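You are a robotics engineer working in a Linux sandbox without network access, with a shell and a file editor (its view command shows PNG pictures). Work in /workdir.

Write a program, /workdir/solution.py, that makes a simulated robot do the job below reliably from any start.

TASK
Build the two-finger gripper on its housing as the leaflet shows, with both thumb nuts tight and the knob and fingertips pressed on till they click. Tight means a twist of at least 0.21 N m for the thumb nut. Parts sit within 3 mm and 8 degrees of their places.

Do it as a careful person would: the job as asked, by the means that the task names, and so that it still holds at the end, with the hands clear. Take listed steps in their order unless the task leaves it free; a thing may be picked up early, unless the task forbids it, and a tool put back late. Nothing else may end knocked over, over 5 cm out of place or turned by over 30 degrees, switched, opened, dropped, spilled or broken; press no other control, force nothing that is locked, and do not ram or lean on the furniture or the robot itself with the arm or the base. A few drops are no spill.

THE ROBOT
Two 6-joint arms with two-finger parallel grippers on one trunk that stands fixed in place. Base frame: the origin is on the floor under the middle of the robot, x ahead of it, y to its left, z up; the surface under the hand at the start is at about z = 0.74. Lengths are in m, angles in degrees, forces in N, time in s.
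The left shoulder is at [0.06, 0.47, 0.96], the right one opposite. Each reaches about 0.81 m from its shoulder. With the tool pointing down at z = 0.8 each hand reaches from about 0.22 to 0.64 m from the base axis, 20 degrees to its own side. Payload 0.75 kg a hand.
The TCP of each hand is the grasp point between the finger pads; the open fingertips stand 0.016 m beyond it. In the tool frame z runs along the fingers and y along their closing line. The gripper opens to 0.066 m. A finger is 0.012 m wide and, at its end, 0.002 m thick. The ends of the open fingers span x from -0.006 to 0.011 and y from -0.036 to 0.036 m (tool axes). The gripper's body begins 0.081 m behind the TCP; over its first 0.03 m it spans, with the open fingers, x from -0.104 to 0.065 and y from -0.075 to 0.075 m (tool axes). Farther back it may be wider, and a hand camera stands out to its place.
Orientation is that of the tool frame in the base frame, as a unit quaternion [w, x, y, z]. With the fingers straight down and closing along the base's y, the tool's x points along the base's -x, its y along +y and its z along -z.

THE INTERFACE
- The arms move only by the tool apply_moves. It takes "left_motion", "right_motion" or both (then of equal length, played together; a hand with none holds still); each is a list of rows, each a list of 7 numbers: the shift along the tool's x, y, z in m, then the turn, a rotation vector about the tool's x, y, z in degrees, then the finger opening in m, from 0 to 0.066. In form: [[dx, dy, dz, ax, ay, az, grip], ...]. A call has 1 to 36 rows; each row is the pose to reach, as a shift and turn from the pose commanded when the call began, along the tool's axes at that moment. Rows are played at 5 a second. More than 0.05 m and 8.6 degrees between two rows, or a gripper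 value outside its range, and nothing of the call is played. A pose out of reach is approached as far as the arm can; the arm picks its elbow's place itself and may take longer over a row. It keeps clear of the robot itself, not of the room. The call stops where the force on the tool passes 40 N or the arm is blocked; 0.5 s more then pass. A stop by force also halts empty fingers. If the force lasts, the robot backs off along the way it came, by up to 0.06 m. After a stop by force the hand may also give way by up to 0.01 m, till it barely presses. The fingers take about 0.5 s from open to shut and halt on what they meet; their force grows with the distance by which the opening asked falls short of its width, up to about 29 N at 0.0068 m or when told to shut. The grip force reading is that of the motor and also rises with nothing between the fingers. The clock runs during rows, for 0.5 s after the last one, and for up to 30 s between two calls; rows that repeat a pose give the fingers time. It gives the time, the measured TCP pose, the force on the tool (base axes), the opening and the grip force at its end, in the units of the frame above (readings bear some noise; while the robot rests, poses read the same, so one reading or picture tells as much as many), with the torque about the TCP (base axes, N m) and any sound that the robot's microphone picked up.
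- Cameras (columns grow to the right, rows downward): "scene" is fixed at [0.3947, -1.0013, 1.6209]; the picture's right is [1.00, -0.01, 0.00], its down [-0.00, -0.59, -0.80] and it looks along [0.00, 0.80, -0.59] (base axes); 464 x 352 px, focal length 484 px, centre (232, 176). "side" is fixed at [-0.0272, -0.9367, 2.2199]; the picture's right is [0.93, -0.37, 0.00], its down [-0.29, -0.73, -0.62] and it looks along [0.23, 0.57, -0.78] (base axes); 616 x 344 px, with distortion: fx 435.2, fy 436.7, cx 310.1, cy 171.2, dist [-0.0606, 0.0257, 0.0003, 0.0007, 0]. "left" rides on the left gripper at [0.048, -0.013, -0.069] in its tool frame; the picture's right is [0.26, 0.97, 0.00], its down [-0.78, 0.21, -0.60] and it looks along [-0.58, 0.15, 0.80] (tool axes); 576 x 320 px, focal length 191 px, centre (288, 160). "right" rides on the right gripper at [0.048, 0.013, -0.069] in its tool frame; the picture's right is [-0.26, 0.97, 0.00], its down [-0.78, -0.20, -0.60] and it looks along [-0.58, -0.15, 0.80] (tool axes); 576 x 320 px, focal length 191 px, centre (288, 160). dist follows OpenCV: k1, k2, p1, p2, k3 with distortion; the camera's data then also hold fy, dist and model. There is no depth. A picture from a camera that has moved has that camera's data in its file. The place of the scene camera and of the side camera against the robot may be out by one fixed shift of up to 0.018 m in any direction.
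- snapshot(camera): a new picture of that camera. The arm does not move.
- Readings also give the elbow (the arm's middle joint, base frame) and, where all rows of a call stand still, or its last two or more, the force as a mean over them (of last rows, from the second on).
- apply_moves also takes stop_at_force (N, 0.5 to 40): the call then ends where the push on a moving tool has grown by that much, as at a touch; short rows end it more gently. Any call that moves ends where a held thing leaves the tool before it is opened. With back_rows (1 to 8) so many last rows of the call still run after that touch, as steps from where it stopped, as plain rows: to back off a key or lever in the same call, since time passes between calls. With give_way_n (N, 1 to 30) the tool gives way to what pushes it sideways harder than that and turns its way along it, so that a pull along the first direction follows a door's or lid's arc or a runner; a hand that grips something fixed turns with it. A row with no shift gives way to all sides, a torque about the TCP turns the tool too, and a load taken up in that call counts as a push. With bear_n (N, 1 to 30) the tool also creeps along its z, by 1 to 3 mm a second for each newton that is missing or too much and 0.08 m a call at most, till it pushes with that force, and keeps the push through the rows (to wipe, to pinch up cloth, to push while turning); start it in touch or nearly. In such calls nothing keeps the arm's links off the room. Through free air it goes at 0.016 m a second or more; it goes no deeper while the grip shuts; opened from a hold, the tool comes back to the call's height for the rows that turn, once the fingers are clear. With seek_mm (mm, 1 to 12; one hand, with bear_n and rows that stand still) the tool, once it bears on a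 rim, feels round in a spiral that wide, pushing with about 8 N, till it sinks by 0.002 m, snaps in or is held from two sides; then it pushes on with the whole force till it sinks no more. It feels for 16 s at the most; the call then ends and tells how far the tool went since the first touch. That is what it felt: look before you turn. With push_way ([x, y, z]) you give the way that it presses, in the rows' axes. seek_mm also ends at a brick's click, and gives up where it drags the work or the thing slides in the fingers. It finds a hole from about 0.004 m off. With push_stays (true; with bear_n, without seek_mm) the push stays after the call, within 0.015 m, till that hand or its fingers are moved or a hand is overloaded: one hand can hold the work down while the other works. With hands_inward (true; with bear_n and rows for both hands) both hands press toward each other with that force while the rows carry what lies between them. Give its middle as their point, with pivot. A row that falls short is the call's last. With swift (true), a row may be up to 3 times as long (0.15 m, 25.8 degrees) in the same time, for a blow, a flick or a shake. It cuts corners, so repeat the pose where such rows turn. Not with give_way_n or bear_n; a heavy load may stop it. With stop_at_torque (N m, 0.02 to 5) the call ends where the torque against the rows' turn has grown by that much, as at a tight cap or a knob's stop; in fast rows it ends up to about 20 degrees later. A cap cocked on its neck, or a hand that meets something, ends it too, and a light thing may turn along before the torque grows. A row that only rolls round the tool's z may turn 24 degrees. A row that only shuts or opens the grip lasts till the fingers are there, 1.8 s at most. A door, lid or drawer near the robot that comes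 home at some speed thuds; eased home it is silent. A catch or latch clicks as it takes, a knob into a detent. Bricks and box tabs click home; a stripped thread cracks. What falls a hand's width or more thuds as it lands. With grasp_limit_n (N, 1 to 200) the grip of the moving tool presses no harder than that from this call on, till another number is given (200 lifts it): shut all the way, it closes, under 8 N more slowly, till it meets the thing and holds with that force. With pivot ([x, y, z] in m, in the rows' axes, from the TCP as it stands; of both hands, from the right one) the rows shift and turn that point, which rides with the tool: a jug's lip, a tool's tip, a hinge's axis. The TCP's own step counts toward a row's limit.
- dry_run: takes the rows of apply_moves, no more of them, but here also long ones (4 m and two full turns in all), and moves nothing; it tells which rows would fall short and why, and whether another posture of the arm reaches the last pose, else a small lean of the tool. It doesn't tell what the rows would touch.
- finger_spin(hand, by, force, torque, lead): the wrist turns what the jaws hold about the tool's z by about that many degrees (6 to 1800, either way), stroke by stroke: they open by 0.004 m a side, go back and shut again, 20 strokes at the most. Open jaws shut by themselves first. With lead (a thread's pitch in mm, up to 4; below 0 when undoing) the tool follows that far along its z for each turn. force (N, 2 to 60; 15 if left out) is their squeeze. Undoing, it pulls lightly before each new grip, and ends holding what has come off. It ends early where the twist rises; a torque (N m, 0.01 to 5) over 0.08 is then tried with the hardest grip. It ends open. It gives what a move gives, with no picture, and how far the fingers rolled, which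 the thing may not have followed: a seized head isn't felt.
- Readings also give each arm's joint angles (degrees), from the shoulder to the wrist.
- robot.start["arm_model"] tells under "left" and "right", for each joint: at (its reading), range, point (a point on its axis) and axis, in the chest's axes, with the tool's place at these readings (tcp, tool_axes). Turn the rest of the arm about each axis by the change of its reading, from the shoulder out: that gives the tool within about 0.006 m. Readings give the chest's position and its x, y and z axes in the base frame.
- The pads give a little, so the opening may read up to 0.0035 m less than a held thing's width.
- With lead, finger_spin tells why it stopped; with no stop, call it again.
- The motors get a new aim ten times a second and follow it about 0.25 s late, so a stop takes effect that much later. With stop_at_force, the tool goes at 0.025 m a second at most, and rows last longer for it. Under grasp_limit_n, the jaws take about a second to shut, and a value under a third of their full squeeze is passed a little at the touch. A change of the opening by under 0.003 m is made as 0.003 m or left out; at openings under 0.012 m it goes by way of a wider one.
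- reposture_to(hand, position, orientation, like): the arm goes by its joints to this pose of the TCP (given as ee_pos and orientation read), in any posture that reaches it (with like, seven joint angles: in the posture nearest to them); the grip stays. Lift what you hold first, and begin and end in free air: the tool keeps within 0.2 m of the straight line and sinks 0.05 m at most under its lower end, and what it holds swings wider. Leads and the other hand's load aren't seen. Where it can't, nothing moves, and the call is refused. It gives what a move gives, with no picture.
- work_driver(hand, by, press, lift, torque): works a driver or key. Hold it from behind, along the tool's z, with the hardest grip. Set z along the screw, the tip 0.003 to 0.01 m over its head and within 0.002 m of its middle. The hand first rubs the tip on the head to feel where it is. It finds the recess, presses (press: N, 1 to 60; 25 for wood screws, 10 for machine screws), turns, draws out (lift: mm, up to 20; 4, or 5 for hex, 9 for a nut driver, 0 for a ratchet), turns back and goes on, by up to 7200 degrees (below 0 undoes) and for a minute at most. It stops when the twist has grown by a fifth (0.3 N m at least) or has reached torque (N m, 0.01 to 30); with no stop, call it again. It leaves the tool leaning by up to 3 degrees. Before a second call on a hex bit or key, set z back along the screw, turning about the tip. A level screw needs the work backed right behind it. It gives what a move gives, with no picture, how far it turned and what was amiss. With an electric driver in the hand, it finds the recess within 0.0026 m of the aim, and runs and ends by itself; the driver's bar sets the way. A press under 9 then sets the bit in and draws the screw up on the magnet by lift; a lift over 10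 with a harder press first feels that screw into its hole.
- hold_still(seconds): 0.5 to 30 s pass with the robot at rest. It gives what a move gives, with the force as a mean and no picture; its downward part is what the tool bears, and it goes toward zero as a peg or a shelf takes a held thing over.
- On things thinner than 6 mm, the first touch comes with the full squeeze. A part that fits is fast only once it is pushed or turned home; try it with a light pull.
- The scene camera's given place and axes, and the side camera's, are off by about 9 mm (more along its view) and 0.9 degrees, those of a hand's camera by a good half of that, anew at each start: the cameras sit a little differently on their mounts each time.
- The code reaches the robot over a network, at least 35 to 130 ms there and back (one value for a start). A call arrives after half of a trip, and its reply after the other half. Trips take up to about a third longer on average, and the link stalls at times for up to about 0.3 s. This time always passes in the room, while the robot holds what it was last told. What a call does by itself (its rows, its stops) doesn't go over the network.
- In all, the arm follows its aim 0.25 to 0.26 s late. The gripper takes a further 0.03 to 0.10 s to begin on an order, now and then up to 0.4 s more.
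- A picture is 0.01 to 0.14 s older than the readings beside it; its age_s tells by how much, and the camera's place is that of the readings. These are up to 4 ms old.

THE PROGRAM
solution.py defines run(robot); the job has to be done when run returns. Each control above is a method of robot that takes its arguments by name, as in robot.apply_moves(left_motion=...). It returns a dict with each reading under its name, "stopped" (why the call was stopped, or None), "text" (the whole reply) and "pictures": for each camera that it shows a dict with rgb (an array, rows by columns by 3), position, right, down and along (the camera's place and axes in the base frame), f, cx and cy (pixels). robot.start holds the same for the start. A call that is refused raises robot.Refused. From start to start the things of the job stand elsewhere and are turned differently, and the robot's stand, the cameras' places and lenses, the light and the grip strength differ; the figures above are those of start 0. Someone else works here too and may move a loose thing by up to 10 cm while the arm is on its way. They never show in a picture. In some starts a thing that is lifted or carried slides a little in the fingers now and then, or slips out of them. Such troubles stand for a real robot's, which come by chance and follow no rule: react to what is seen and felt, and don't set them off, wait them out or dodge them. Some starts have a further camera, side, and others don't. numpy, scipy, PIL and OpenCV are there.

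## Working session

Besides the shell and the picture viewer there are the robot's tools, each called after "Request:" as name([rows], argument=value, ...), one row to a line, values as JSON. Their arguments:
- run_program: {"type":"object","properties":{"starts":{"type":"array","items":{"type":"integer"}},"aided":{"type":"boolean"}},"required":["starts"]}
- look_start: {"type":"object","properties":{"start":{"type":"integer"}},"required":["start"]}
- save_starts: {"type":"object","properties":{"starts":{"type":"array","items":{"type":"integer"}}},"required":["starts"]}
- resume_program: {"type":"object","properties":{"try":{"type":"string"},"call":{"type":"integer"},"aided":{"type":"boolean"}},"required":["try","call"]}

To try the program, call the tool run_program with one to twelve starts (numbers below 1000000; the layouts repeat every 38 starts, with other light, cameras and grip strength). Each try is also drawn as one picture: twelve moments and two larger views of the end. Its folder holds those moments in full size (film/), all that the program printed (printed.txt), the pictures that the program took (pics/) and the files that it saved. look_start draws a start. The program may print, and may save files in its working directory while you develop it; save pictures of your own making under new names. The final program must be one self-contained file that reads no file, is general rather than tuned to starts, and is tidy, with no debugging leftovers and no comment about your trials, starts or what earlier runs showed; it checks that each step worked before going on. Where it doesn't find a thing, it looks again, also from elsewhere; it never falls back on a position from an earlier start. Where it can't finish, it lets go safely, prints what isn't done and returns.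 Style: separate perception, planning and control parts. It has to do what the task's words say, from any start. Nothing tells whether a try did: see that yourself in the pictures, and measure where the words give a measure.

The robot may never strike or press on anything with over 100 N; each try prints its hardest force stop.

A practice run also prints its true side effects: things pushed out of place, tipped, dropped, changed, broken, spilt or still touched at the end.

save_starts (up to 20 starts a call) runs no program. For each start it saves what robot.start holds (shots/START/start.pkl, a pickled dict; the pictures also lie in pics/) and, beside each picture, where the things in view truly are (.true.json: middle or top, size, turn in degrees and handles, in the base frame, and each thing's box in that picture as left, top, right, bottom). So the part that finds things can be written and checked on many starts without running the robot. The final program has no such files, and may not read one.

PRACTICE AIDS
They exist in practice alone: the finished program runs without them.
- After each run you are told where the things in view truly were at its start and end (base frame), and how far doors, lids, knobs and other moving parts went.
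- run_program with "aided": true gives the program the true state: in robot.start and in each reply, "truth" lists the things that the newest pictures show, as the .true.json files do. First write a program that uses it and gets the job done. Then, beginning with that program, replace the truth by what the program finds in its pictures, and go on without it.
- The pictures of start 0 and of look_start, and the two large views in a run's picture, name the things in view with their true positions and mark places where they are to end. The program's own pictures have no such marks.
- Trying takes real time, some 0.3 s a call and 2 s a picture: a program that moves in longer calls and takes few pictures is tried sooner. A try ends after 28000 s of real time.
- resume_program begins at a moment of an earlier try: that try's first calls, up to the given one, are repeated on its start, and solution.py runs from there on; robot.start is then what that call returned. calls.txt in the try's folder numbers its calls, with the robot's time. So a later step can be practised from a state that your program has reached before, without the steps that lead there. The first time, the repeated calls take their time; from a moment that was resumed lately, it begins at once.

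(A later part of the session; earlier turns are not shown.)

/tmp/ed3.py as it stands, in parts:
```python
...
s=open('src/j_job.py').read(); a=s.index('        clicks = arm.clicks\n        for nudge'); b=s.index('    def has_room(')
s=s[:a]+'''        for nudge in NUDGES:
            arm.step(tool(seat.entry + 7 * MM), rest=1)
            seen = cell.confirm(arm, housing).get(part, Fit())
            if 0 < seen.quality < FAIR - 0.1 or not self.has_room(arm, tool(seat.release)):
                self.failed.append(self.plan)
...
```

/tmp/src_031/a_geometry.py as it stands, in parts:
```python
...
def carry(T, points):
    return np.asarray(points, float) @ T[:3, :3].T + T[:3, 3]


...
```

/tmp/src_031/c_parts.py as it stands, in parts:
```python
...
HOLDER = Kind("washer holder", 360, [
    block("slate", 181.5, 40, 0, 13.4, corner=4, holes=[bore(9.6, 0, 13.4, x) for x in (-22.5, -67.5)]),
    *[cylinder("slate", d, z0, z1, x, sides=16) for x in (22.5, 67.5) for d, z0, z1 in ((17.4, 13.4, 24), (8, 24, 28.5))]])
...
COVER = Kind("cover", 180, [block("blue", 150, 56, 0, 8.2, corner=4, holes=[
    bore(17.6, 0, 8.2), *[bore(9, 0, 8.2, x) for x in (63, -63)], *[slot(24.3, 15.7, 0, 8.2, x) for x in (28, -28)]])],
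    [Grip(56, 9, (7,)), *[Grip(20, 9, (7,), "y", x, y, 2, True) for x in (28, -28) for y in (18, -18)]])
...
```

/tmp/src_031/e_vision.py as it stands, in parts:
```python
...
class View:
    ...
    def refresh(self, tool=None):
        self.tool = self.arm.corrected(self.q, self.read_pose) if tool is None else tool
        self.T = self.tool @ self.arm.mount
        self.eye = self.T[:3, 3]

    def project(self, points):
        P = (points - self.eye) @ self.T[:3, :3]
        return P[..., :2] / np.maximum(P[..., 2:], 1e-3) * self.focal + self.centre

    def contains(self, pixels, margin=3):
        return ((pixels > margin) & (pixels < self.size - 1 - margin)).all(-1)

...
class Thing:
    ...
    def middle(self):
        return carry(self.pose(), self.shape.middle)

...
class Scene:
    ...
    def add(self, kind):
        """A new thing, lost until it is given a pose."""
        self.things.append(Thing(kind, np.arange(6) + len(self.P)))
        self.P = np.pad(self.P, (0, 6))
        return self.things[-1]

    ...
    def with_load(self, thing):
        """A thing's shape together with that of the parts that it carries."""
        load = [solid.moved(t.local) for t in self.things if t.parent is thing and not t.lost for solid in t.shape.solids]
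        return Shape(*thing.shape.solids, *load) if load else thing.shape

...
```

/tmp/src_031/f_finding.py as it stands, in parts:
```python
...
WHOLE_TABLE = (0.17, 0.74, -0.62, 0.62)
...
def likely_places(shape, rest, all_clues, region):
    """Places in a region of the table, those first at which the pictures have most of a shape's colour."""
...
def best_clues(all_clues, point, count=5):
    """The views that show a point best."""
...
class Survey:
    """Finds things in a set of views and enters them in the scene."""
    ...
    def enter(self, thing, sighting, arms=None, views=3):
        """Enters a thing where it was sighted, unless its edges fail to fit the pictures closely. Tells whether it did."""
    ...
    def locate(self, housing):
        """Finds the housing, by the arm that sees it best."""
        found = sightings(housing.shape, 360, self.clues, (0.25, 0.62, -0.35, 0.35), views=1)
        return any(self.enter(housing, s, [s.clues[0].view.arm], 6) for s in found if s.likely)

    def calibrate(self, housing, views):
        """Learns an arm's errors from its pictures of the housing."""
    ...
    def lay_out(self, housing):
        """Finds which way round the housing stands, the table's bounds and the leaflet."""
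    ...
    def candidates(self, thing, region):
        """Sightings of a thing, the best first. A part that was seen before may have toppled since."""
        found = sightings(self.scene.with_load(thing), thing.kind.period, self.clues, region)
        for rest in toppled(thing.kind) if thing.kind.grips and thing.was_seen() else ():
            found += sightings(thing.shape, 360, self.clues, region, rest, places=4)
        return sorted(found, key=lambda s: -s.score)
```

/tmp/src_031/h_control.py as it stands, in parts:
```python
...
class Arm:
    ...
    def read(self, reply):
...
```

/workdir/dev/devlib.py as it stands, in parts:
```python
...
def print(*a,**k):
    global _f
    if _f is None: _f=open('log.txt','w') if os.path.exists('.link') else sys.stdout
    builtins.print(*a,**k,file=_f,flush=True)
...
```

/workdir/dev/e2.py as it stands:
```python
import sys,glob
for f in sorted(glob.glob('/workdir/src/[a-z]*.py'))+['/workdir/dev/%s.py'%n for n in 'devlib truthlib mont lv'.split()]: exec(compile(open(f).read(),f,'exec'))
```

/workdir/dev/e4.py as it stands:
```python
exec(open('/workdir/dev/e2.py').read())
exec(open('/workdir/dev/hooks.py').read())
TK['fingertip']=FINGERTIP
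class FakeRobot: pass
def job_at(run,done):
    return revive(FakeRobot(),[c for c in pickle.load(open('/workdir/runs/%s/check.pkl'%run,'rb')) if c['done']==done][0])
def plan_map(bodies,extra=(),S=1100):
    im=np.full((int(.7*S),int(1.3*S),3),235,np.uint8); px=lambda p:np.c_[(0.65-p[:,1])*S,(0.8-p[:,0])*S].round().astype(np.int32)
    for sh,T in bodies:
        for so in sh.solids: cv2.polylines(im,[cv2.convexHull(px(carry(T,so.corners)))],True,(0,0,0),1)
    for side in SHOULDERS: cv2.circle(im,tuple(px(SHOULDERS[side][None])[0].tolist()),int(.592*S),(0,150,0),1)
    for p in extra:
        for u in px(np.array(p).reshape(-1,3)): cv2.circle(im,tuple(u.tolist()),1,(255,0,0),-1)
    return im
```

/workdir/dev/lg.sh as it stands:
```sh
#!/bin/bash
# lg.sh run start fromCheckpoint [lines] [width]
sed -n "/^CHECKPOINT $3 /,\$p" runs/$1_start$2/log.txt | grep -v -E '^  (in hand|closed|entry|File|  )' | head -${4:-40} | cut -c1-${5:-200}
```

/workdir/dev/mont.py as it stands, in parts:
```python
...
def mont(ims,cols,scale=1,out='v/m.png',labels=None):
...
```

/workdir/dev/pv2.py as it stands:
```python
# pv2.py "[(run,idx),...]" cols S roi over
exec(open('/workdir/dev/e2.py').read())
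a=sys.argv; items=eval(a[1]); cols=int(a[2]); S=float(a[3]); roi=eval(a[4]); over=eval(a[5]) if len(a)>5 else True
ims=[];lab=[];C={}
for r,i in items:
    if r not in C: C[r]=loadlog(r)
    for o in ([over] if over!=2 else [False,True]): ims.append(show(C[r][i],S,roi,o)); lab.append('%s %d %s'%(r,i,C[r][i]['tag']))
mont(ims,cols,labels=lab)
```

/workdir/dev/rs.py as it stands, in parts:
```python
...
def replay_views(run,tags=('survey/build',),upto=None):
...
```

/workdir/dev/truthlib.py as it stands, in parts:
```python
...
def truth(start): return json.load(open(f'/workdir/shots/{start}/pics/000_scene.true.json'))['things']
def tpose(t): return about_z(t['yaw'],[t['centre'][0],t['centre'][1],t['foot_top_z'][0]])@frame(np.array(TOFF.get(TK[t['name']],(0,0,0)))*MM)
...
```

```bash
cd /workdir; dev/lg.sh 031 26 5 140 260 | tail -32; dev/lg.sh 031 43 5 70 260; python3 dev/pv2.py "[('031_start26',81),('031_start26',85),('031_start26',99),('031_start26',118)]" 2 1.6 "(0,0,576,320)" 1
```

```text
  see #114 [-0.14  0.01  0.27] 
  see #115 [-0.1  -0.08  0.15] rack gui 0.78
  see #116 [ 0.48 -0.72  0.23] rack gui 0.79
  see #117 [ 0.21 -0.17  0.25] rack gui 0.79
  lower 49.5/0(0.2,0.7)5 49.6/3(0.8,1.7)12 49.6/5(0.7,1.7)9r2
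  SEEK [-0.85  6.34  0.11 -1.54  0.26 -0.39] the right tool went since the first touch: [-0.0025, 0.0056, -0.0498] stopped in row 2 (right hand): it sank and bears again, or is held from two side
  see #118  housing 0.73
  SEATED rack guide [-0.22 -0.1   0.83] 0.67
CHECKPOINT 6 call 544
INSTALL pinion left lean 36 cant 0 0 w 0.012 cost 10.6 t 379
  see #119 [-0.65  0.74  0.39] 
  see #120 [-0.11 -0.14 -0.08] 
  see #121 [-0.    0.05 -0.15] pinion 0.72
  CAUGHT housing 0.51
  see #122 [ 1.55  0.56 -0.01] housing 0.65 pinion 0.71
  see #123 [-0.05  0.03 -0.38] housing 0.67 pinion 0.72
  lower 19.2/-1(-0.0,0.3)-2 17.1/0(0.3,0.7)0 17.8/4(1.3,-1.1)1 14.2/3(-0.0,0.4)1 11.0/2(-0.3,-0.2)2 7.0/0(-0.7,0.1)1 4.7/0(0.7,0.3)1 2.8/1(-0.4,-0.0)2 0.1/1(-0.2,0.1)1 -0.4/3(0.6,-0.8)2 -0.8/5(1.4,-1.5)9r2
  let go [ 0.75 -1.63  1.13 -0.41 -0.17  0.01]
  see #124  housing 0.67
  SEATED pinion [-0.04  0.12  0.38] 0.73
CHECKPOINT 7 call 588
INSTALL rack right lean 8 cant 0 0 w 0.014 cost 1.4 t 777
  see #125 [-1.24 -0.46 -0.57] 
  see #126 [-0.17 -0.17  0.19] 
  see #127 [ 0.08  0.24 -0.14] housing 0.68 rack 0.66
  see #128 [0.26 0.75 0.19] housing 0.75 rack 0.68
  see #129 [ 0.03 -0.01  0.23] housing 0.73 rack 0.71
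  lower 12.8/-1(-1.4,0.6)-1 11.7/1(-0.7,1.1)-1 8.9/1(-0.4,1.3)2 6.0/1(-0.6,0.5)-0 4.5/2(0.2,1.1)1 0.9/1(-0.2,0.8)2 0.9/3(-0.1,0.9)-0 0.7/5(0.1,0.9)4r-2
  see #130 [-0.04 -0.01 -0.15] housing 0.70 rack 0.79
  DOWN [ 0.2   0.43  0.69  0.07  0.01 -0.15]
  see #131 [0.02 0.01 0.03] housing 0.70 rack 0.79
  centre -0.4 -> -0.4
CHECKPOINT 5 call 229
INSTALL rack guide left lean -15 cant 0 0 w 0.056 cost 5.8 t 297
  see #62 [ 0.83  0.82 -0.5 ] 
  see #63 [-0.01  0.05  0.01] 
  see #64 [-0.08 -0.12  0.01] rack gui 0.71
  see #65 [-0.52 -0.25  0.07] rack gui 0.72
  see #66 [-0.21  0.06  0.04] rack gui 0.72
  lower 51.1/2(1.1,-0.3)-1 48.7/2(1.4,-0.4)-2 48.6/5(1.5,-0.6)0r-12 48.7/7(1.9,-1.4)1r-13 47.4/8(1.7,-0.7)6r8
  SEEK [-1.49 -1.19 41.85 -0.68  0.3  -2.65] the left tool went since the first touch: [-0.0026, 0.0007, -0.0049] stopped in row 2 (left hand): it sank and bears again, or is held from two sides
  lower 41.6/2(0.7,-0.9)4 41.6/5(1.2,-0.8)7r6
  SANK 2.0
  SLID 0.54 0.69 [ 0.61 -0.07 -0.63  0.52  5.7   0.16]
  see #67 [ 0.01 -0.14  0.25] rack gui 0.70
  DOWN [-0.05  0.88 43.11 -5.41 -2.61 -0.28]
  see #68 [ 0.02  0.01 -0.14] rack gui 0.69
  lower 50.0/0(-0.9,1.0)-1 49.7/2(1.3,-1.6)-1 49.8/5(1.1,-1.4)4r1
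  SEEK [ 1.94 -1.74 42.77 -1.48 -0.56  0.03] the left tool went since the first touch: [0.0, 0.0009, -0.0057] stopped in row 2 (left hand): it sank and bears again, or is held from two sides
  lower 54.5/14(2.1,-1.4)-4r-20
  SANK 2.3
  SLID 0.59 0.72 [-0.92 -0.02 -0.04 -0.17  4.92 -0.03]
  see #69 [ 0.04 -0.04  0.36] rack gui 0.74
  DOWN [-0.24  3.25 66.77 -5.68 -1.98 -0.1 ]
  SLID 0.44 0.69 [  0.37   0.01  -0.21  -0.14 -13.74  -0.19]
  see #70 [-1.89 -1.17 -2.28] housing 0.68 rack gui 0.73
  lower 55.9/2(0.5,-1.7)-4 57.3/6(1.0,-2.3)-3r-12 58.7/10(0.2,-1.8)-0r-5 55.1/10(-1.5,-0.4)-3r-8 52.9/11(-1.2,-1.1)2r3 49.1/11(-1.3,0.2)2r2 45.1/11(-2.3,-0.7)7r3
  SEEK [ 4.74 -4.24 42.63 -3.21 -2.88  1.5 ] the left tool went since the first touch: [-0.0007, 0.0033, -0.0056] stopped in row 2 (left hand): it sank and bears again, or is held from two sides
  lower 64.9/25(4.5,-6.3)-2r-14
  SLID 0.46 0.71 [ -0.19   0.03  -0.38   0.01 -10.43  -0.07]
  see #71 [1.27 1.07 2.26] rack gui 0.72
  DOWN [  5.55 -13.61  80.66   8.37   1.12  -0.02]
  see #72 [ 0.21  0.29 -0.33] rack gui 0.69
  lower 50.2/1(0.0,-0.7)1 49.8/3(0.5,-1.1)5 49.8/6(0.6,-1.2)6r3 49.3/8(0.2,-0.9)6r-0
  SEEK [-0.49 -1.12 41.52 -0.1  -0.48 -0.05] the left tool went since the first touch: [-0.0016, 0.0007, -0.0079] stopped in row 2 (left hand): it sank and bears again, or is held from two sides
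  lower 42.3/3(-1.0,-1.2)-3 41.6/5(-0.1,-0.0)-1r7 41.6/8(0.0,-0.0)0r5 41.5/10(-0.6,0.1)1r0 41.4/13(-0.9,0.9)0r-2 41.2/17(-1.1,1.1)4r7
  SANK 1.5
  SLID 0.47 0.73 [  0.31  -0.03  -0.27  -0.08 -10.39   0.18]
  see #73 [ 0.09 -0.19  0.45] housing 0.06 rack gui 0.74
  DOWN [ 0.3  -5.71 44.76  9.71  2.49 -0.04]
  see #74 [ 0.02  0.12 -0.18] rack gui 0.72
SETBACK the rack guide has shifted too far in the fingers
  find housing 275 e0.66 c0.82 [480.87 -14.  ]
REFOUND housing False [ 11.62 -15.99   0.02]
  see #79 [-0.15 -0.07 -0.13] rack gui 0.72
  lower 1.1/0(-0.4,0.2)4 0.9/3(-0.4,0.1)8 0.9/5(-0.3,0.1)13r-10
  see #80 [ 0.14 -0.14 -0.6 ] 
INSTALL rack guide left lean -22 cant 0 0 w 0.056 cost 7.9 t 464
  see #81 [ 0.12  0.08 -0.25] 
  see #82 [-0.08 -0.03  0.21] 
  see #83 [-0.04  0.01  0.05] rack gui 0.74
  see #84 [-0.    0.5   0.35] housing 0.85 rack gui 0.71
  see #85 [-0.16 -0.18  0.18] rack gui 0.72
  lower 47.9/-2(0.3,0.5)1 47.7/2(0.4,0.4)-1 45.8/3(0.6,-0.3)1 44.2/4(0.5,-0.1)2 .. 17.1/12(0.7,0.9)4r11 13.9/12(0.6,0.7)3r12 10.6/12(0.8,0.9)4r14 8.1/13(0.6,0.9)4r10 4.7/13(0.7,0.6)2r13 2.2/14(1.0,1.0)2r14 0.8/16(1.1,0.9)12r17
  see #86  housing 0.74
  SEATED rack guide [0.2  0.07 0.62] 0.75
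CHECKPOINT 6 call 391
INSTALL pinion right lean 15 cant 0 0 w 0.012 cost 3.3 t 453
  see #87 [ 0.4   0.14 -0.78] housing 0.77
  see #88 [ 0.12 -0.15 -0.2 ] housing 0.81
  see #89 [-0.06 -0.02  0.64] housing 0.78 pinion 0.74
  see #90 [-0.04 -0.3   0.02] housing 0.72 pinion 0.71
  see #91 [ 0.21 -0.11 -0.  ] housing 0.72 pinion 0.72
  lower 23.7/1(-0.2,-0.0)-2 22.8/3(0.3,0.9)-2 18.5/1(0.2,0.4)-1 17.5/2(0.2,0.7)0 14.6/2(-0.3,0.4)2 11.1/1(-0.0,0.7)2 7.9/0(0.3,0.9)2 3.5/-2(-0.3,-0.1)-2 1.2/0(-0.2,-0.1)1 0.3/2(0.6,0.8)3 0.1/4(1.1,1.2)12r4
  see #92  housing 0.70
  SEATED pinion [-0.04  0.05 -0.16] 0.72
CHECKPOINT 7 call 429
INSTALL rack right lean 22 cant 0 0 w 0.014 cost 6.5 t 544
  see #93 [ 0.4  -0.16  0.16] 
  see #94 [ 0.03 -0.1  -0.2 ] 
  see #95 [0.   0.05 0.02] rack 0.68
  see #96 [-0.47 -0.17  0.05] housing 0.71 rack 0.69
```

View /workdir/v/m.png

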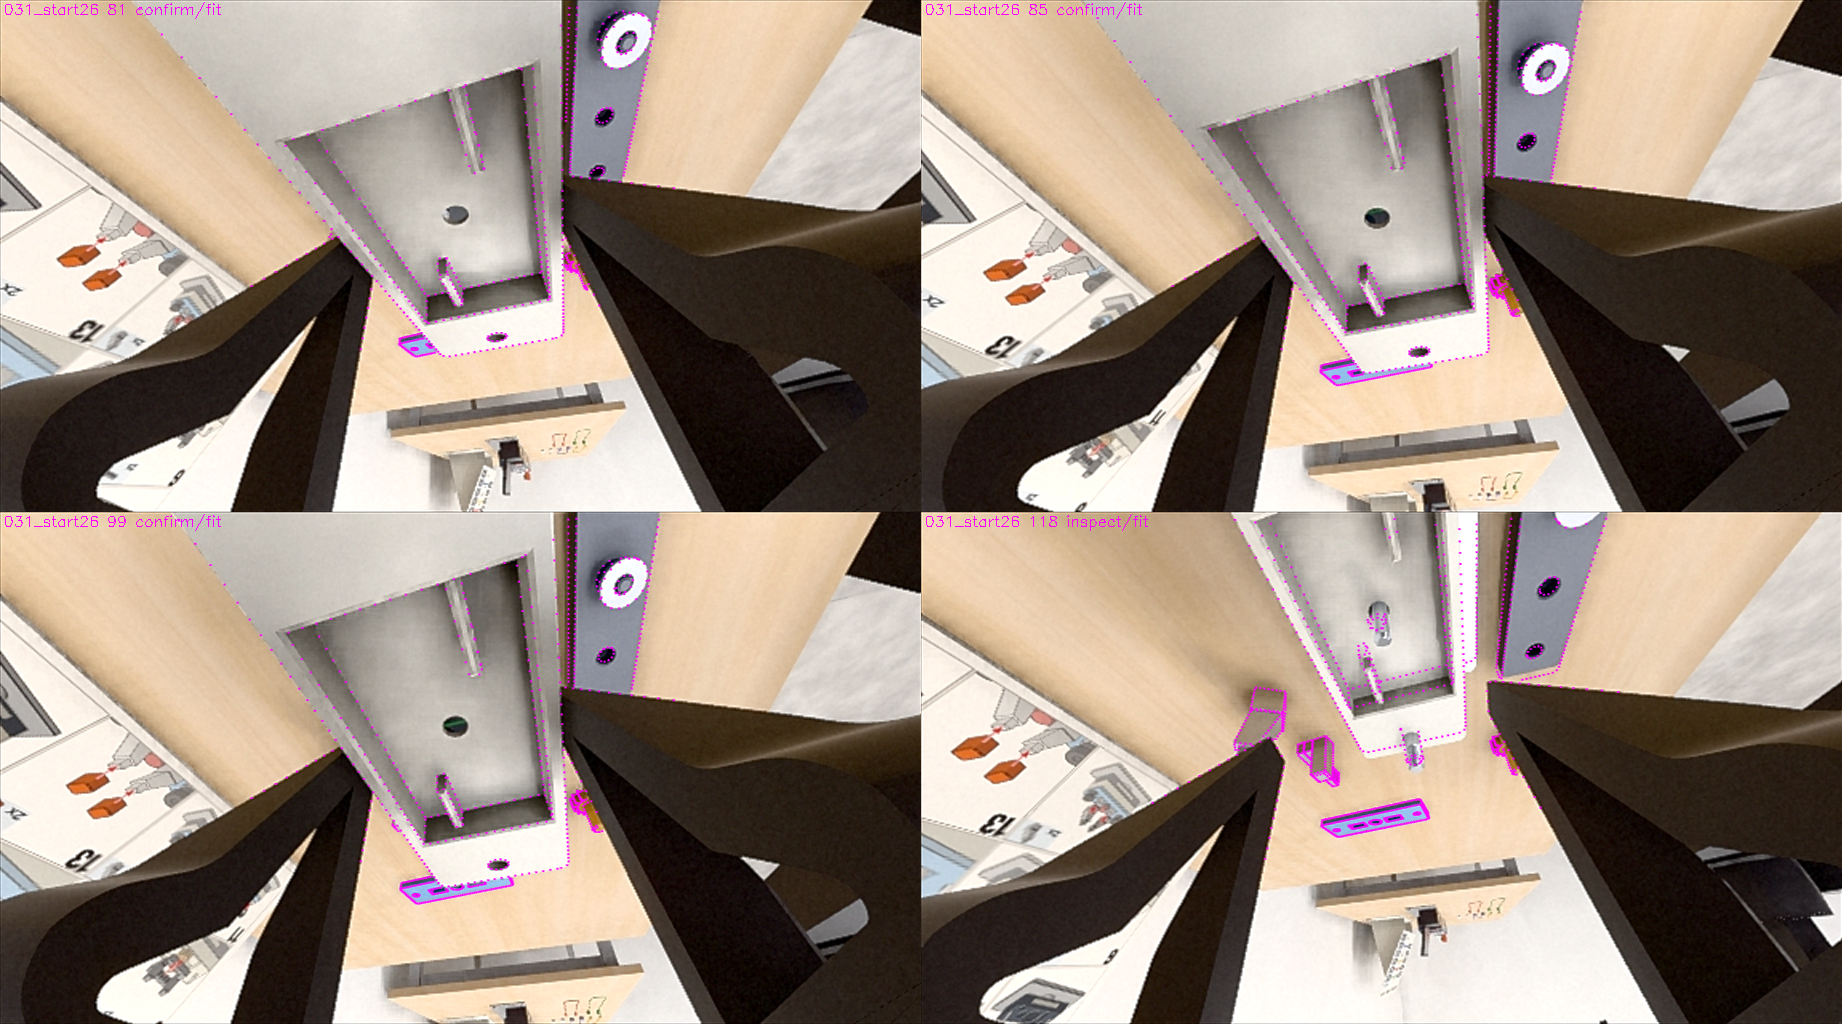

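```bash
cd /workdir; head -24 runs/031_start38/log.txt | cut -c1-200; sed -n 52,62p runs/031_start38/log.txt | cut -c1-200; python3 dev/pv2.py "[('031_start38',i) for i in (60,62,63,64,65,138)]" 2 1.5 "(0,0,576,320)" 1
```

```text
  enter washer holder 0.50 0.49/192 0.53/225 0.44/156 0.51/243 0.54/173 0.46/121
  find finger 35 e0.24 c0.80 [269.13 -63.51] 34 e0.27 c0.87 [271.13 -65.27]
  again finger 41 e0.23 c0.89 [266.42 -65.42] False
  enter finger 0.40 0.37/166 0.38/158 0.40/157 0.50/148 0.43/91 0.29/112
  again finger 47 e0.45 c0.83 [205.69  39.78] True
CHECKPOINT 0 call 83
INSTALL driver board left lean 0 cant 0 0 w 0.04 cost 3.2 t 175
  see #38 [-0.23  0.06 -0.59] 
  see #39 [ 0.08 -0.14 -0.2 ] 
  closed 38.9 26.1 [ 0.06  0.48  0.64  0.17 -0.17  0.25]
  see #40 [0.09 0.16 0.28] driver b 0.81
  in hand [-0.04  0.03  0.2  -0.07  0.18  0.08]
  see #41 [0.29 0.29 0.16] housing 0.80 driver b 0.77
  see #42 [-0.26  0.06 -0.08] housing 0.75 driver b 0.73
  entry [-0.29  0.13 -0.78  0.1   0.01  0.23]
  lower 20.2/-0(0.3,-0.1)1 18.4/1(0.9,-0.3)3 18.0/3(0.9,-0.1)5 13.0/0(0.0,0.8)2 11.2/1(0.1,0.1)2 8.5/1(0.2,-0.1)2 5.3/0(0.2,0.3)2 3.4/1(0.4,-0.1)2 0.6/0(0.4,-0.0)2 -1.4/1(0.5,0.0)5 -1.5/3(0.6,0.0)11
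  see #43  housing 0.77
  SEATED driver board [-0.02  0.28 -0.53] 0.70
CHECKPOINT 1 call 114
INSTALL capacitor left lean 0 cant 0 0 w 0.016 cost 1.1 t 222
  see #44 [-0.31 -0.15  0.38] washer h 0.41
  see #45 [-0.1   0.07  0.27] washer h 0.39
  closed 14.5 25.9 [ 0.21 -0.77 -0.4  -0.71 -0.44  0.03]
  see #46 [ 0.25 -0.13  0.16] washer h 0.42 capacito 0.74
  see #59 [ 0.23 -0.27 -0.25] housing 0.72 washer h 0.30 dowel pi 0.74
  see #60 [-0.29 -0.06 -0.05] housing 0.66 washer h 0.10 dowel pi 0.73
  entry [ 0.27  0.09  0.92 -0.08 -0.11 -0.16]
  lower 12.4/1(0.2,-0.4)3 8.9/-0(0.1,-0.1)2 6.5/0(0.3,-0.5)2 4.3/0(0.0,0.1)1 2.3/1(0.4,-0.3)3 -0.3/1(0.5,-0.4)10 -0.3/3(0.6,-0.5)6 -0.4/6(0.7,-0.5)12r-2
  see #61  housing 0.69 washer h 0.10
  SEATED dowel pin [-0.11  0.03 -0.03] 0.66
CHECKPOINT 4 call 213
  find washer holder 97 e0.36 c0.71 [269.82 -12.38]
REFOUND washer holder False [ -4.82 -52.66   0.01]
INSTALL dowel pin left lean -8 cant 0 0 w 0.01 cost 3.5 t 338
  see #66 [-0.39  1.02  0.24] housing 0.67
```

View /workdir/v/m.png

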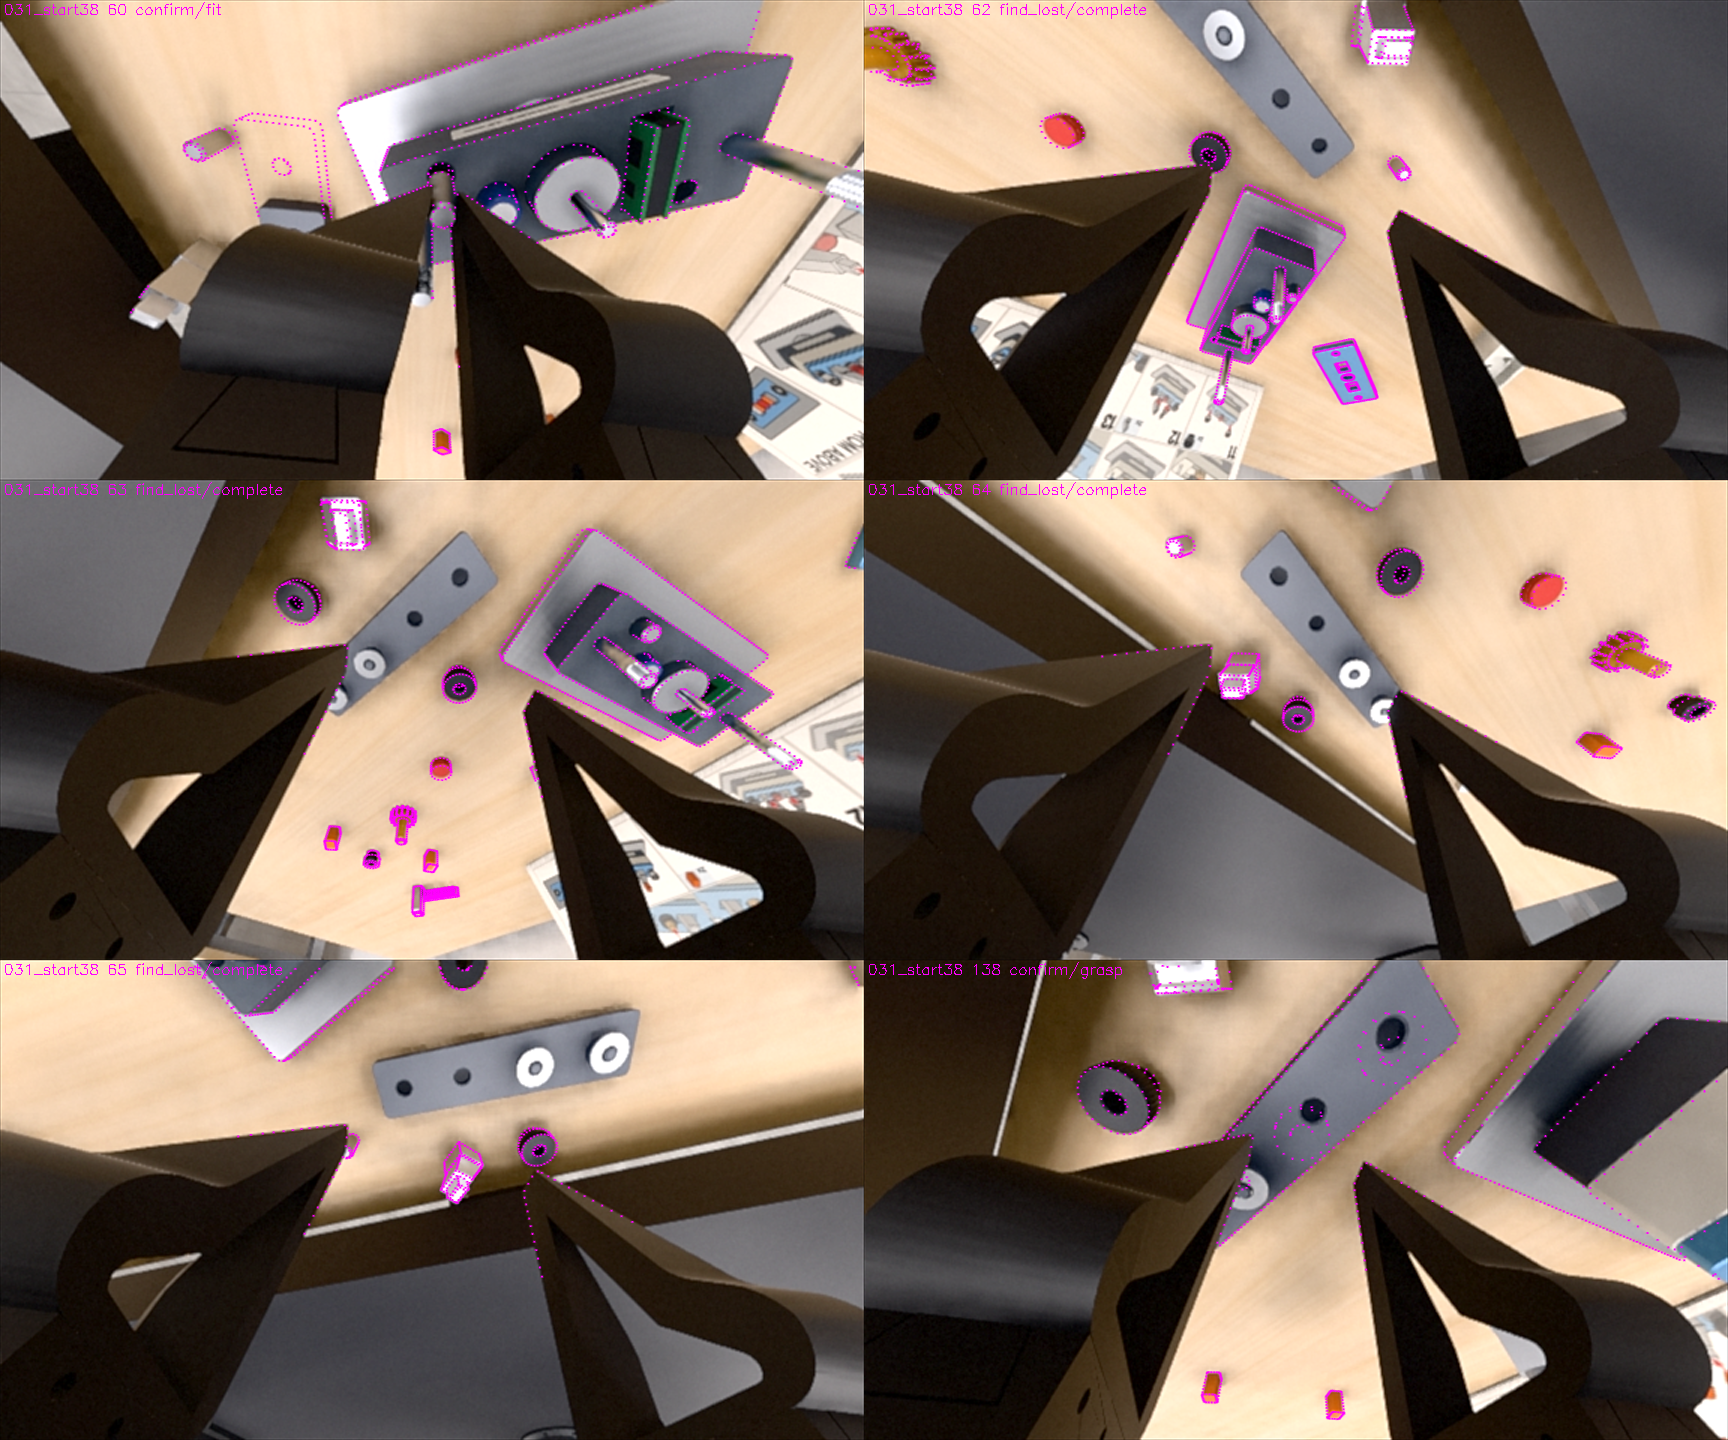

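```bash
cd /workdir; cat dev/rs.py dev/rp.py dev/e2.py; cat dev/t_reg.py
```

```text
exec(open('/workdir/dev/e4.py').read())
def replay_views(run,tags=('survey/build',),upto=None):
    r=FakeRobot(); r.start=pickle.load(open('/workdir/runs/%s/start.pkl'%run,'rb')); cell=Cell(r); V=[]
    with open('/workdir/runs/%s/log.pks'%run,'rb') as f:
        while True:
            l=pickle.load(f)
            if l['tag'] not in tags: break
            a=cell.arms[l['side']]; a.read(l['reply']); V.append(View(dict(l['pic'],rgb=cv2.imdecode(l['jpg'],1)),a))
    return cell,V
exec(open('/workdir/dev/e4.py').read())
class FA(Arm):
    def __init__(s,l):
        s.side=l['side']; s.q=l['q']; s.offsets=np.zeros(6); s.flex=np.zeros(6); s.read_pose=l['tool']; s.mount=inverse(l['tool'])@l['T']; s.opening=l['g']
def scene_of(l,flex=1.0,loose=0.5):
    arm=FA(l); sc=Scene([arm]); sc.P=np.diag(np.r_[np.radians(np.full(6,.05)),Scene.JOINT_FLEX*flex,spread(.15,.05)]**2); H=None
    for k,T,h in l['things']:
        t=sc.add(KN[k])
        if h: sc.put(t,arm,inverse(l['tool'])@T,spread([.3,.2,.3],.5))
        elif k=='housing': H=t; sc.put(t,None,T,spread([.3,.3,.05],[.02,.02,.1]))
        elif T[2,3]>TABLE+.026 and k!='washer' or T[2,3]>TABLE+.05: sc.put(t,H,inverse(H.pose())@T,spread(.2,.3))
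        else: sc.put(t,None,T,spread([loose,loose,.05],[.02,.02,loose]))
    return sc,View(dict(l['pic'],rgb=cv2.imdecode(l['jpg'],1)),arm)
import sys,glob
for f in sorted(glob.glob('/workdir/src/[a-z]*.py'))+['/workdir/dev/%s.py'%n for n in 'devlib truthlib mont lv'.split()]: exec(compile(open(f).read(),f,'exec'))
exec(open('/workdir/dev/rs.py').read())
note=lambda *a:builtins.print('    ',*a)
for run in sys.argv[1:]:
    cell,V=replay_views(run); V=V[:26]; sv=Survey(cell.scene); sv.add(V); t0=time.time(); sc=cell.scene; H=cell.housing; ok=sv.locate(H); qs=[sv.quality]
    for arm in sc.arms:
        vs=sorted([v for v in V if v.arm is arm and v.contains(v.project(H.middle()),40)],key=lambda v:np.linalg.norm(v.eye-H.middle()))[:3]
        sv.clues=[c for c in sv.clues if c.view not in vs]; sv.calibrate(H,vs)
    sv.lay_out(H); un=[]
    for t in [t for t in sc.things if t.lost]:
        f=sv.candidates(t,WHOLE_TABLE)
        if f and f[0].certain: sv.enter(t,f[0]); qs.append(sv.quality)
        if t.lost: un.append(t.kind.name)
    err=[]
    for t in truth(int(run.split('start')[1])):
        if t['name'] in TK and TK[t['name']] is not WASHER:
            d=min([np.linalg.norm((x.pose()-tpose(t))[:2,3]) for x in sc.things if x.kind is TK[t['name']] and not x.lost]+[1]); err.append((round(d*1e3),t['name']))
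    print(run,ok,np.array(sc.table)*1e3,'minq %.2f'%min(qs),un,sorted(err)[-3:],'%.0fs'%(time.time()-t0))
```

```bash
cd /workdir; cat > dev/t_hold.py <<'EOF'
exec(open('/workdir/dev/rs.py').read())
note=lambda *a:builtins.print('    ',*a)
for run in sys.argv[1:]:
    cell,V=replay_views(run); V=V[:26]; sv=Survey(cell.scene); sv.add(V); sc=cell.scene; H=cell.housing; ok=sv.locate(H)
    for arm in sc.arms:
        vs=sorted([v for v in V if v.arm is arm and v.contains(v.project(H.middle()),40)],key=lambda v:np.linalg.norm(v.eye-H.middle()))[:3]
        sv.clues=[c for c in sv.clues if c.view not in vs]; sv.calibrate(H,vs)
    sv.lay_out(H)
    t=[t for t in sc.things if t.kind is HOLDER][0]; sh=sc.with_load(t)
    W=np.array([tpose(x)[:2,3] for x in truth(int(run.split('start')[1])%38) if 'washer' in x['name'] and 'holder' not in x['name']])
    pl=likely_places(sh,np.eye(4),sv.clues,WHOLE_TABLE)[:3]; t0=time.time()
    f=sv.candidates(t,WHOLE_TABLE)
    print(run,W.mean(0)*1e3,[p[:2]*1e3 for p in pl],['%.0f e%.2f c%.2f pegs %s'%(s.score,s.edges,s.colour,carry(s.pose,np.array([.045,0,0]))[:2]*1e3) for s in f[:2]],'%.1fs'%(time.time()-t0))
EOF
python3 dev/t_hold.py 031_start38 031_start39 031_start43 031_start25 2>&1 | cut -c1-400
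```

```text
       aligned True [   0.13   -0.47    0.      0.      0.   -178.14]
031_start38 [266.5 -42. ] [array([274.,   4.]), array([314., 444.]), array([482., 344.])] ['142 e0.47 c0.66 pegs [267.02 -47.34]'] 2.0s
031_start39 [270.5 -27. ] [array([282.,  20.]), array([646., 312.]), array([562.,  84.])] ['186 e0.61 c0.71 pegs [268.43 -28.13]'] 2.1s
031_start43 [252.5 -53. ] [array([242.,   8.]), array([362., 480.]), array([ 570., -324.])] ['199 e0.62 c0.85 pegs [251.6  -52.24]'] 2.0s
       aligned True [  2.5  -12.34   0.     0.     0.     1.46]
031_start25 [265.5  60. ] [array([266.,  80.]), array([586.,  24.]), array([526., 312.])] ['178 e0.66 c0.50 pegs [264.66  60.04]'] 1.9s
```

```bash
cd /workdir; cat > dev/t_hold2.py <<'EOF'
exec(open('/workdir/dev/rs.py').read())
note=lambda *a:builtins.print('    ',*a)
for run in sys.argv[1:]:
    cell,V=replay_views(run); print(len(V)); sv=Survey(cell.scene); sv.add(V[:26]); sc=cell.scene; H=cell.housing; ok=sv.locate(H)
    for vs in (V[26:29],V[29:32]):
        for v in vs: v.refresh()
        sv.calibrate(H,vs)
    sv.lay_out(H); print(sc.table)
    c=[t for t in sc.things if t.kind is COVER][0]; sv.enter(c,sv.candidates(c,WHOLE_TABLE)[0])
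    t=[t for t in sc.things if t.kind is HOLDER][0]; sh=sc.with_load(t)
    W=np.array([tpose(x)[:2,3] for x in truth(int(run.split('start')[1])%38) if 'washer' in x['name'] and 'holder' not in x['name']])
    pl=likely_places(sh,np.eye(4),sv.clues,WHOLE_TABLE)[:3]; t0=time.time()
    f=sv.candidates(t,WHOLE_TABLE)
    print(run,W.mean(0)*1e3,[p[:2]*1e3 for p in pl],['%.0f e%.2f c%.2f pegs %s'%(s.score,s.edges,s.colour,carry(s.pose,np.array([.045,0,0]))[:2]*1e3) for s in f[:2]],'%.1fs'%(time.time()-t0))
    cl=best_clues(sv.clues,pl[0]); ims=[]
    for c in cl[:4]:
        im=cv2.resize(c.view.rgb,None,fx=1.4,fy=1.4); im[cv2.resize((c.open==0).astype(np.uint8),im.shape[1::-1])>0]//=2
        for u in c.view.project(carry(f[0].pose,sh.points)): cv2.circle(im,tuple((u*1.4).round().astype(int).tolist()),1,(255,0,255),-1)
        ims.append(im)
    mont(ims,2)
EOF
python3 dev/t_hold2.py 031_start38 2>&1 | cut -c1-400
```

```text
32
(np.float64(0.2000000000000001), 0.8, np.float64(-0.6439999999999999), np.float64(0.74))
031_start38 [266.5 -42. ] [array([274.,   8.]), array([314., 440.]), array([526.,  -4.])] ['116 e0.49 c0.43 pegs [270.99  -0.52]'] 2.2s
```

View /workdir/v/m.png

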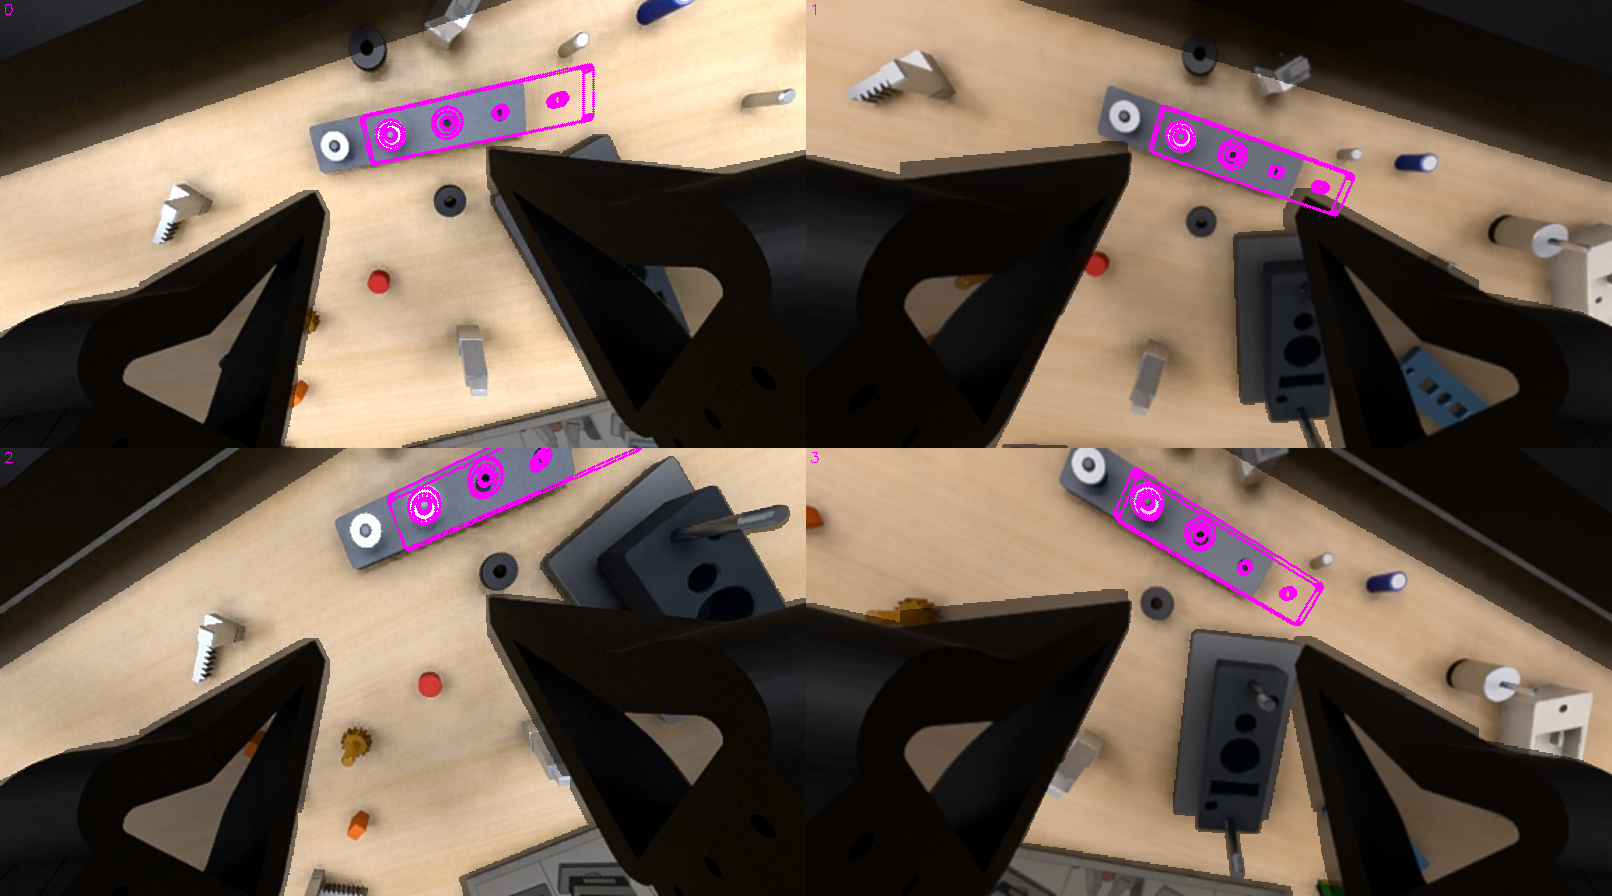

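```bash
cd /workdir; cat src/g_planning.py src/c_hand.py; grep -n -A14 'CHECKPOINT 4' runs/031_start26/log.txt | cut -c1-240; sed -n 246,256p runs/031_start26/calls.txt | cut -c1-260
```

```text
# ======================================================================================
# Planning: room for the hand
# ======================================================================================

REACH = 0.601
BODY_MARGIN = 7 * MM


def hand_points(opening):
    """Points on the hand in the tool's frame, and the margin that each needs."""
    jaw = JAW_POINTS + [0, opening / 2, 0]
    points = np.vstack([jaw, jaw * [1, -1, 1], BODY_POINTS])
    return points, np.r_[np.tile(np.clip(-0.06 * jaw[:, 2], 0, 1), 2), np.full(len(BODY_POINTS), BODY_MARGIN)]


class Obstacles:
    """The table and the solids that stand on it, for telling how near the hand comes to them."""

    def __init__(self, bodies):
        self.bodies, self.solids = bodies, []
        for shape, T in bodies:
            for solid in shape.solids:
                if solid.radius > 7.5 * MM:
                    corners, normals = carry(T, solid.corners), solid.normals @ T[:3, :3].T
                    self.solids.append((corners.min(0), corners.max(0), normals, solid.offsets + normals @ T[:3, 3]))

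    def level_distance(self, places):
        """How far places on the table lie from the box round the nearest body."""
        distance = np.full(places.shape[:-1], np.inf)
        for shape, T in self.bodies:
            box = cv2.boxPoints(cv2.minAreaRect(carry(T, shape.corners)[:, :2].astype(np.float32)))
            sides = unit(box[[1, 3]] - box[0])
            beyond = np.abs((places - box.mean(0)) @ sides.T) - np.linalg.norm(box[[1, 3]] - box[0], axis=1) / 2
            distance = np.minimum(distance, np.linalg.norm(np.maximum(beyond, 0), axis=-1))
        return distance

    def clearance(self, poses, points, margins=0.0, enough=0.02):
        """The least gap, up to enough, that points on the tool leave in any of the tool's poses."""
        poses = np.reshape(poses, (-1, 4, 4))
        X = (points @ poses[:, :3, :3].transpose(0, 2, 1) + poses[:, None, :3, 3]).reshape(-1, 3)
        margins = np.tile(margins * np.ones(len(points)), len(poses))
        gap, slack = min(enough, (X[:, 2] - margins).min() - TABLE), enough + margins.max()
        order = np.argsort(X[:, 2])
        X, margins = X[order], margins[order]
        low, high = X.min(0), X.max(0)
        for first, last, normals, offsets in self.solids:
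            if (first - slack > high).any() or (last + slack < low).any():
                continue
            below = X[:np.searchsorted(X[:, 2], last[2] + slack)]
            near = np.flatnonzero(((below > first - slack) & (below < last + slack)).all(1))
            if len(near):
                gap = min(gap, ((X[near] @ normals.T - offsets).max(1) - margins[near]).min())
        return gap


def reachable(side, T, spare=0.0):
    q = backward(side, T)
    return (wrist_distance(side, T) < REACH - spare) & ((q > JOINT_LOW) & (q < JOINT_HIGH)).all(-1)


def drawn_in(side, T, height, pull):
    """T lifted to at least that height and drawn toward the shoulder by pull, or more where reach demands it."""
    T = raised(T, max(height - T[2, 3], 0))
    wrist = T[:3, 3] - HAND_LENGTH * T[:3, 2] - SHOULDERS[side]
    out = np.hypot(*wrist[:2])
    wanted = max(min(out - pull, np.sqrt(max((REACH - 0.008) ** 2 - wrist[2] ** 2, 0))), min(out, 0.22))
    return frame(np.r_[wrist[:2] * (wanted / out - 1), 0]) @ T


def joint_steps(side, start, end, fast):
    """Postures evenly between two, each step short enough for one row."""
    poses = forward(side, np.linspace(start, end, 13))
    shift = np.linalg.norm(np.diff(poses[:, :3, 3], axis=0), axis=1).max() * 12
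    angle = np.degrees(np.arccos(np.clip(((poses[1:, :3, :3] * poses[:-1, :3, :3]).sum((1, 2)) - 1) / 2, -1, 1))).max() * 12
    count = int(max(shift / 0.04, angle / (18 if fast else 7))) + 1
    return list(np.linspace(start, end, count + 1)[1:])


def plan_route(side, start, goal, obstacles, points, margins):
    """Postures from one tool pose to another, over whatever stands between. None if there is no way."""
    ends = backward(side, np.array([start, goal]))
    need = min(12 * MM, obstacles.clearance([start, goal], points, margins) - 2 * MM)
    for height, pull in ((0, 0), (0.87, 0), (0.91, 0), (0.95, 0), (0.95, 0.06), (1.0, 0.06), (1.0, 0.14), (1.06, 0.2)):
        stops = [ends[0]] + [backward(side, drawn_in(side, T, height, pull)) for T in (start, goal) if height] + [ends[1]]
        legs = [joint_steps(side, a, b, False) if np.abs(a - b).max() > 0.2 else [] for a, b in zip(stops, stops[1:])]
        across = legs[len(legs) // 2][1:-1]
        if not any(legs):
            return [ends[1]]
        if obstacles.clearance(forward(side, sum(legs, [])), points, margins) >= need and (
                not across or obstacles.clearance(forward(side, across), points, margins) >= 18 * MM):
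            return [q for a, b in zip(stops, stops[1:]) if np.abs(a - b).max() > 0.2 for q in joint_steps(side, a, b, True)]
    return None


# ======================================================================================
# The robot's hand (tool axes, mm)
# ======================================================================================

JAW_TIP = 16.0
PAD = np.array([3.7, 0.0, 11.0]) * MM
# Sections through a finger: z, then from and to in x, then from and to in y beyond the opening.
JAW_WEDGE = ((-30, -17.6, 18.0, 4.6, 22.0), (JAW_TIP, -1.1, 8.6, 0.0, 2.0))
JAW_ROOT = ((-80, -23, 16, 6, 29), (-53, -23, 23.8, 6, 31), (-46.5, -23, 25.5, 6, 31), (-40, -22, 23.5, 6, 31), (-33, -19, 15, 5.5, 29))
# Boxes round the rest of the hand: from and to in x, y and z.
HAND_BOXES = ((-24, 24, -76, 76, -112, -79), (-105, -50, -24, 24, -135, -79), (24, 66, -28, 28, -110, -62),
              (-26, 26, -60, 60, -80, -56), (-36, 36, -40, 40, -235, -112))


def jaw_shape(way):
    """A finger as pictures show it; only the long straight edges of its tapering end are searched for."""
    def loft(sections):
        return Solid("black", *[rect(x1 - x0, y1 - y0, z, (x0 + x1) / 2, way * (y0 + y1) / 2) for z, x0, x1, y0, y1 in sections])

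    def marked(x, y, z):
        inner = way * y < (JAW_TIP - z) * 0.1 + 0.3
        return (z > -16) & np.where(x > 8, ~inner, inner)

    return Shape(loft(JAW_WEDGE), loft(JAW_ROOT), marked=marked)


JAW, OTHER_JAW = jaw_shape(1), jaw_shape(-1)


def box_points(x0, x1, y0, y1, z0, z1, spacing):
    axes = [np.linspace(a, b, int(np.ceil((b - a) / spacing)) + 1) for a, b in ((x0, x1), (y0, y1), (z0, z1))]
    grid = np.stack(np.meshgrid(*axes), -1).reshape(-1, 3)
    return grid[((grid == grid.min(0)) | (grid == grid.max(0))).any(1)]


def jaw_points():
    points, table = [], np.array(JAW_ROOT + JAW_WEDGE, float)
    for z in np.r_[np.arange(JAW_TIP, -20, -4), np.arange(-22, -59, -6)]:
        x0, x1, y0, y1 = (np.interp(z, table[:, 0], table[:, k]) for k in range(1, 5))
        points.append(box_points(x0, x1, y0, y1, z, z, 4 if z > -20 else 7))
    return np.vstack(points) * MM


JAW_POINTS = jaw_points()
BODY_POINTS = np.vstack([box_points(*box, 14) for box in HAND_BOXES]) * MM
66:CHECKPOINT 4 call 219
67-INSTALL dowel pin left lean 22 cant 0 0 w 0.01 cost 9.6 t 175
68-  see #61 [0.56 1.86 0.73] housing 0.77
69-  see #62 [-0.04  0.44 -0.13] housing 0.82
70-  closed 8.7 32.6 [ 0.19  0.94  0.62  0.1  -0.14 -0.24]
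71-  see #63 [ 0.06 -0.22  0.08] dowel pi 0.78
72-  in hand [-0.4   0.    0.01  0.1  -0.37 -0.01]
73-  SANK 1.5
74-  see #64 [-1.68 -0.86 -1.45] housing 0.71 dowel pi 0.78
75-  see #65 [ 0.1 -0.1 -0.3] housing 0.69 dowel pi 0.58
76-  entry [ 0.11  0.36 -0.81 -0.01 -0.1   0.01]
77-  lower 14.7/1(0.3,-0.1)1 12.6/2(0.6,-1.0)-2 11.0/3(0.0,-0.7)3 10.8/5(0.1,-0.8)7r-1
78-  SEEK [ 1.3  -1.71 -2.32 -1.69  0.41 -1.86] the left tool went since the first touch: [0.0011, -0.0005, -0.0018]
79-  let go [-2.23 -2.8   0.88 -0.07 -0.01 -0.26]
80-  see #66  housing 0.71
246 314.9 s apply_moves
247 315.6 s apply_moves
248 317.0 s apply_moves
249 317.8 s reposture_to
250 317.8 s snapshot
251 319.7 s apply_moves
252 321.9 s apply_moves
253 322.6 s reposture_to
254 327.1 s apply_moves
255 331.3 s apply_moves
256 331.4 s snapshot
```

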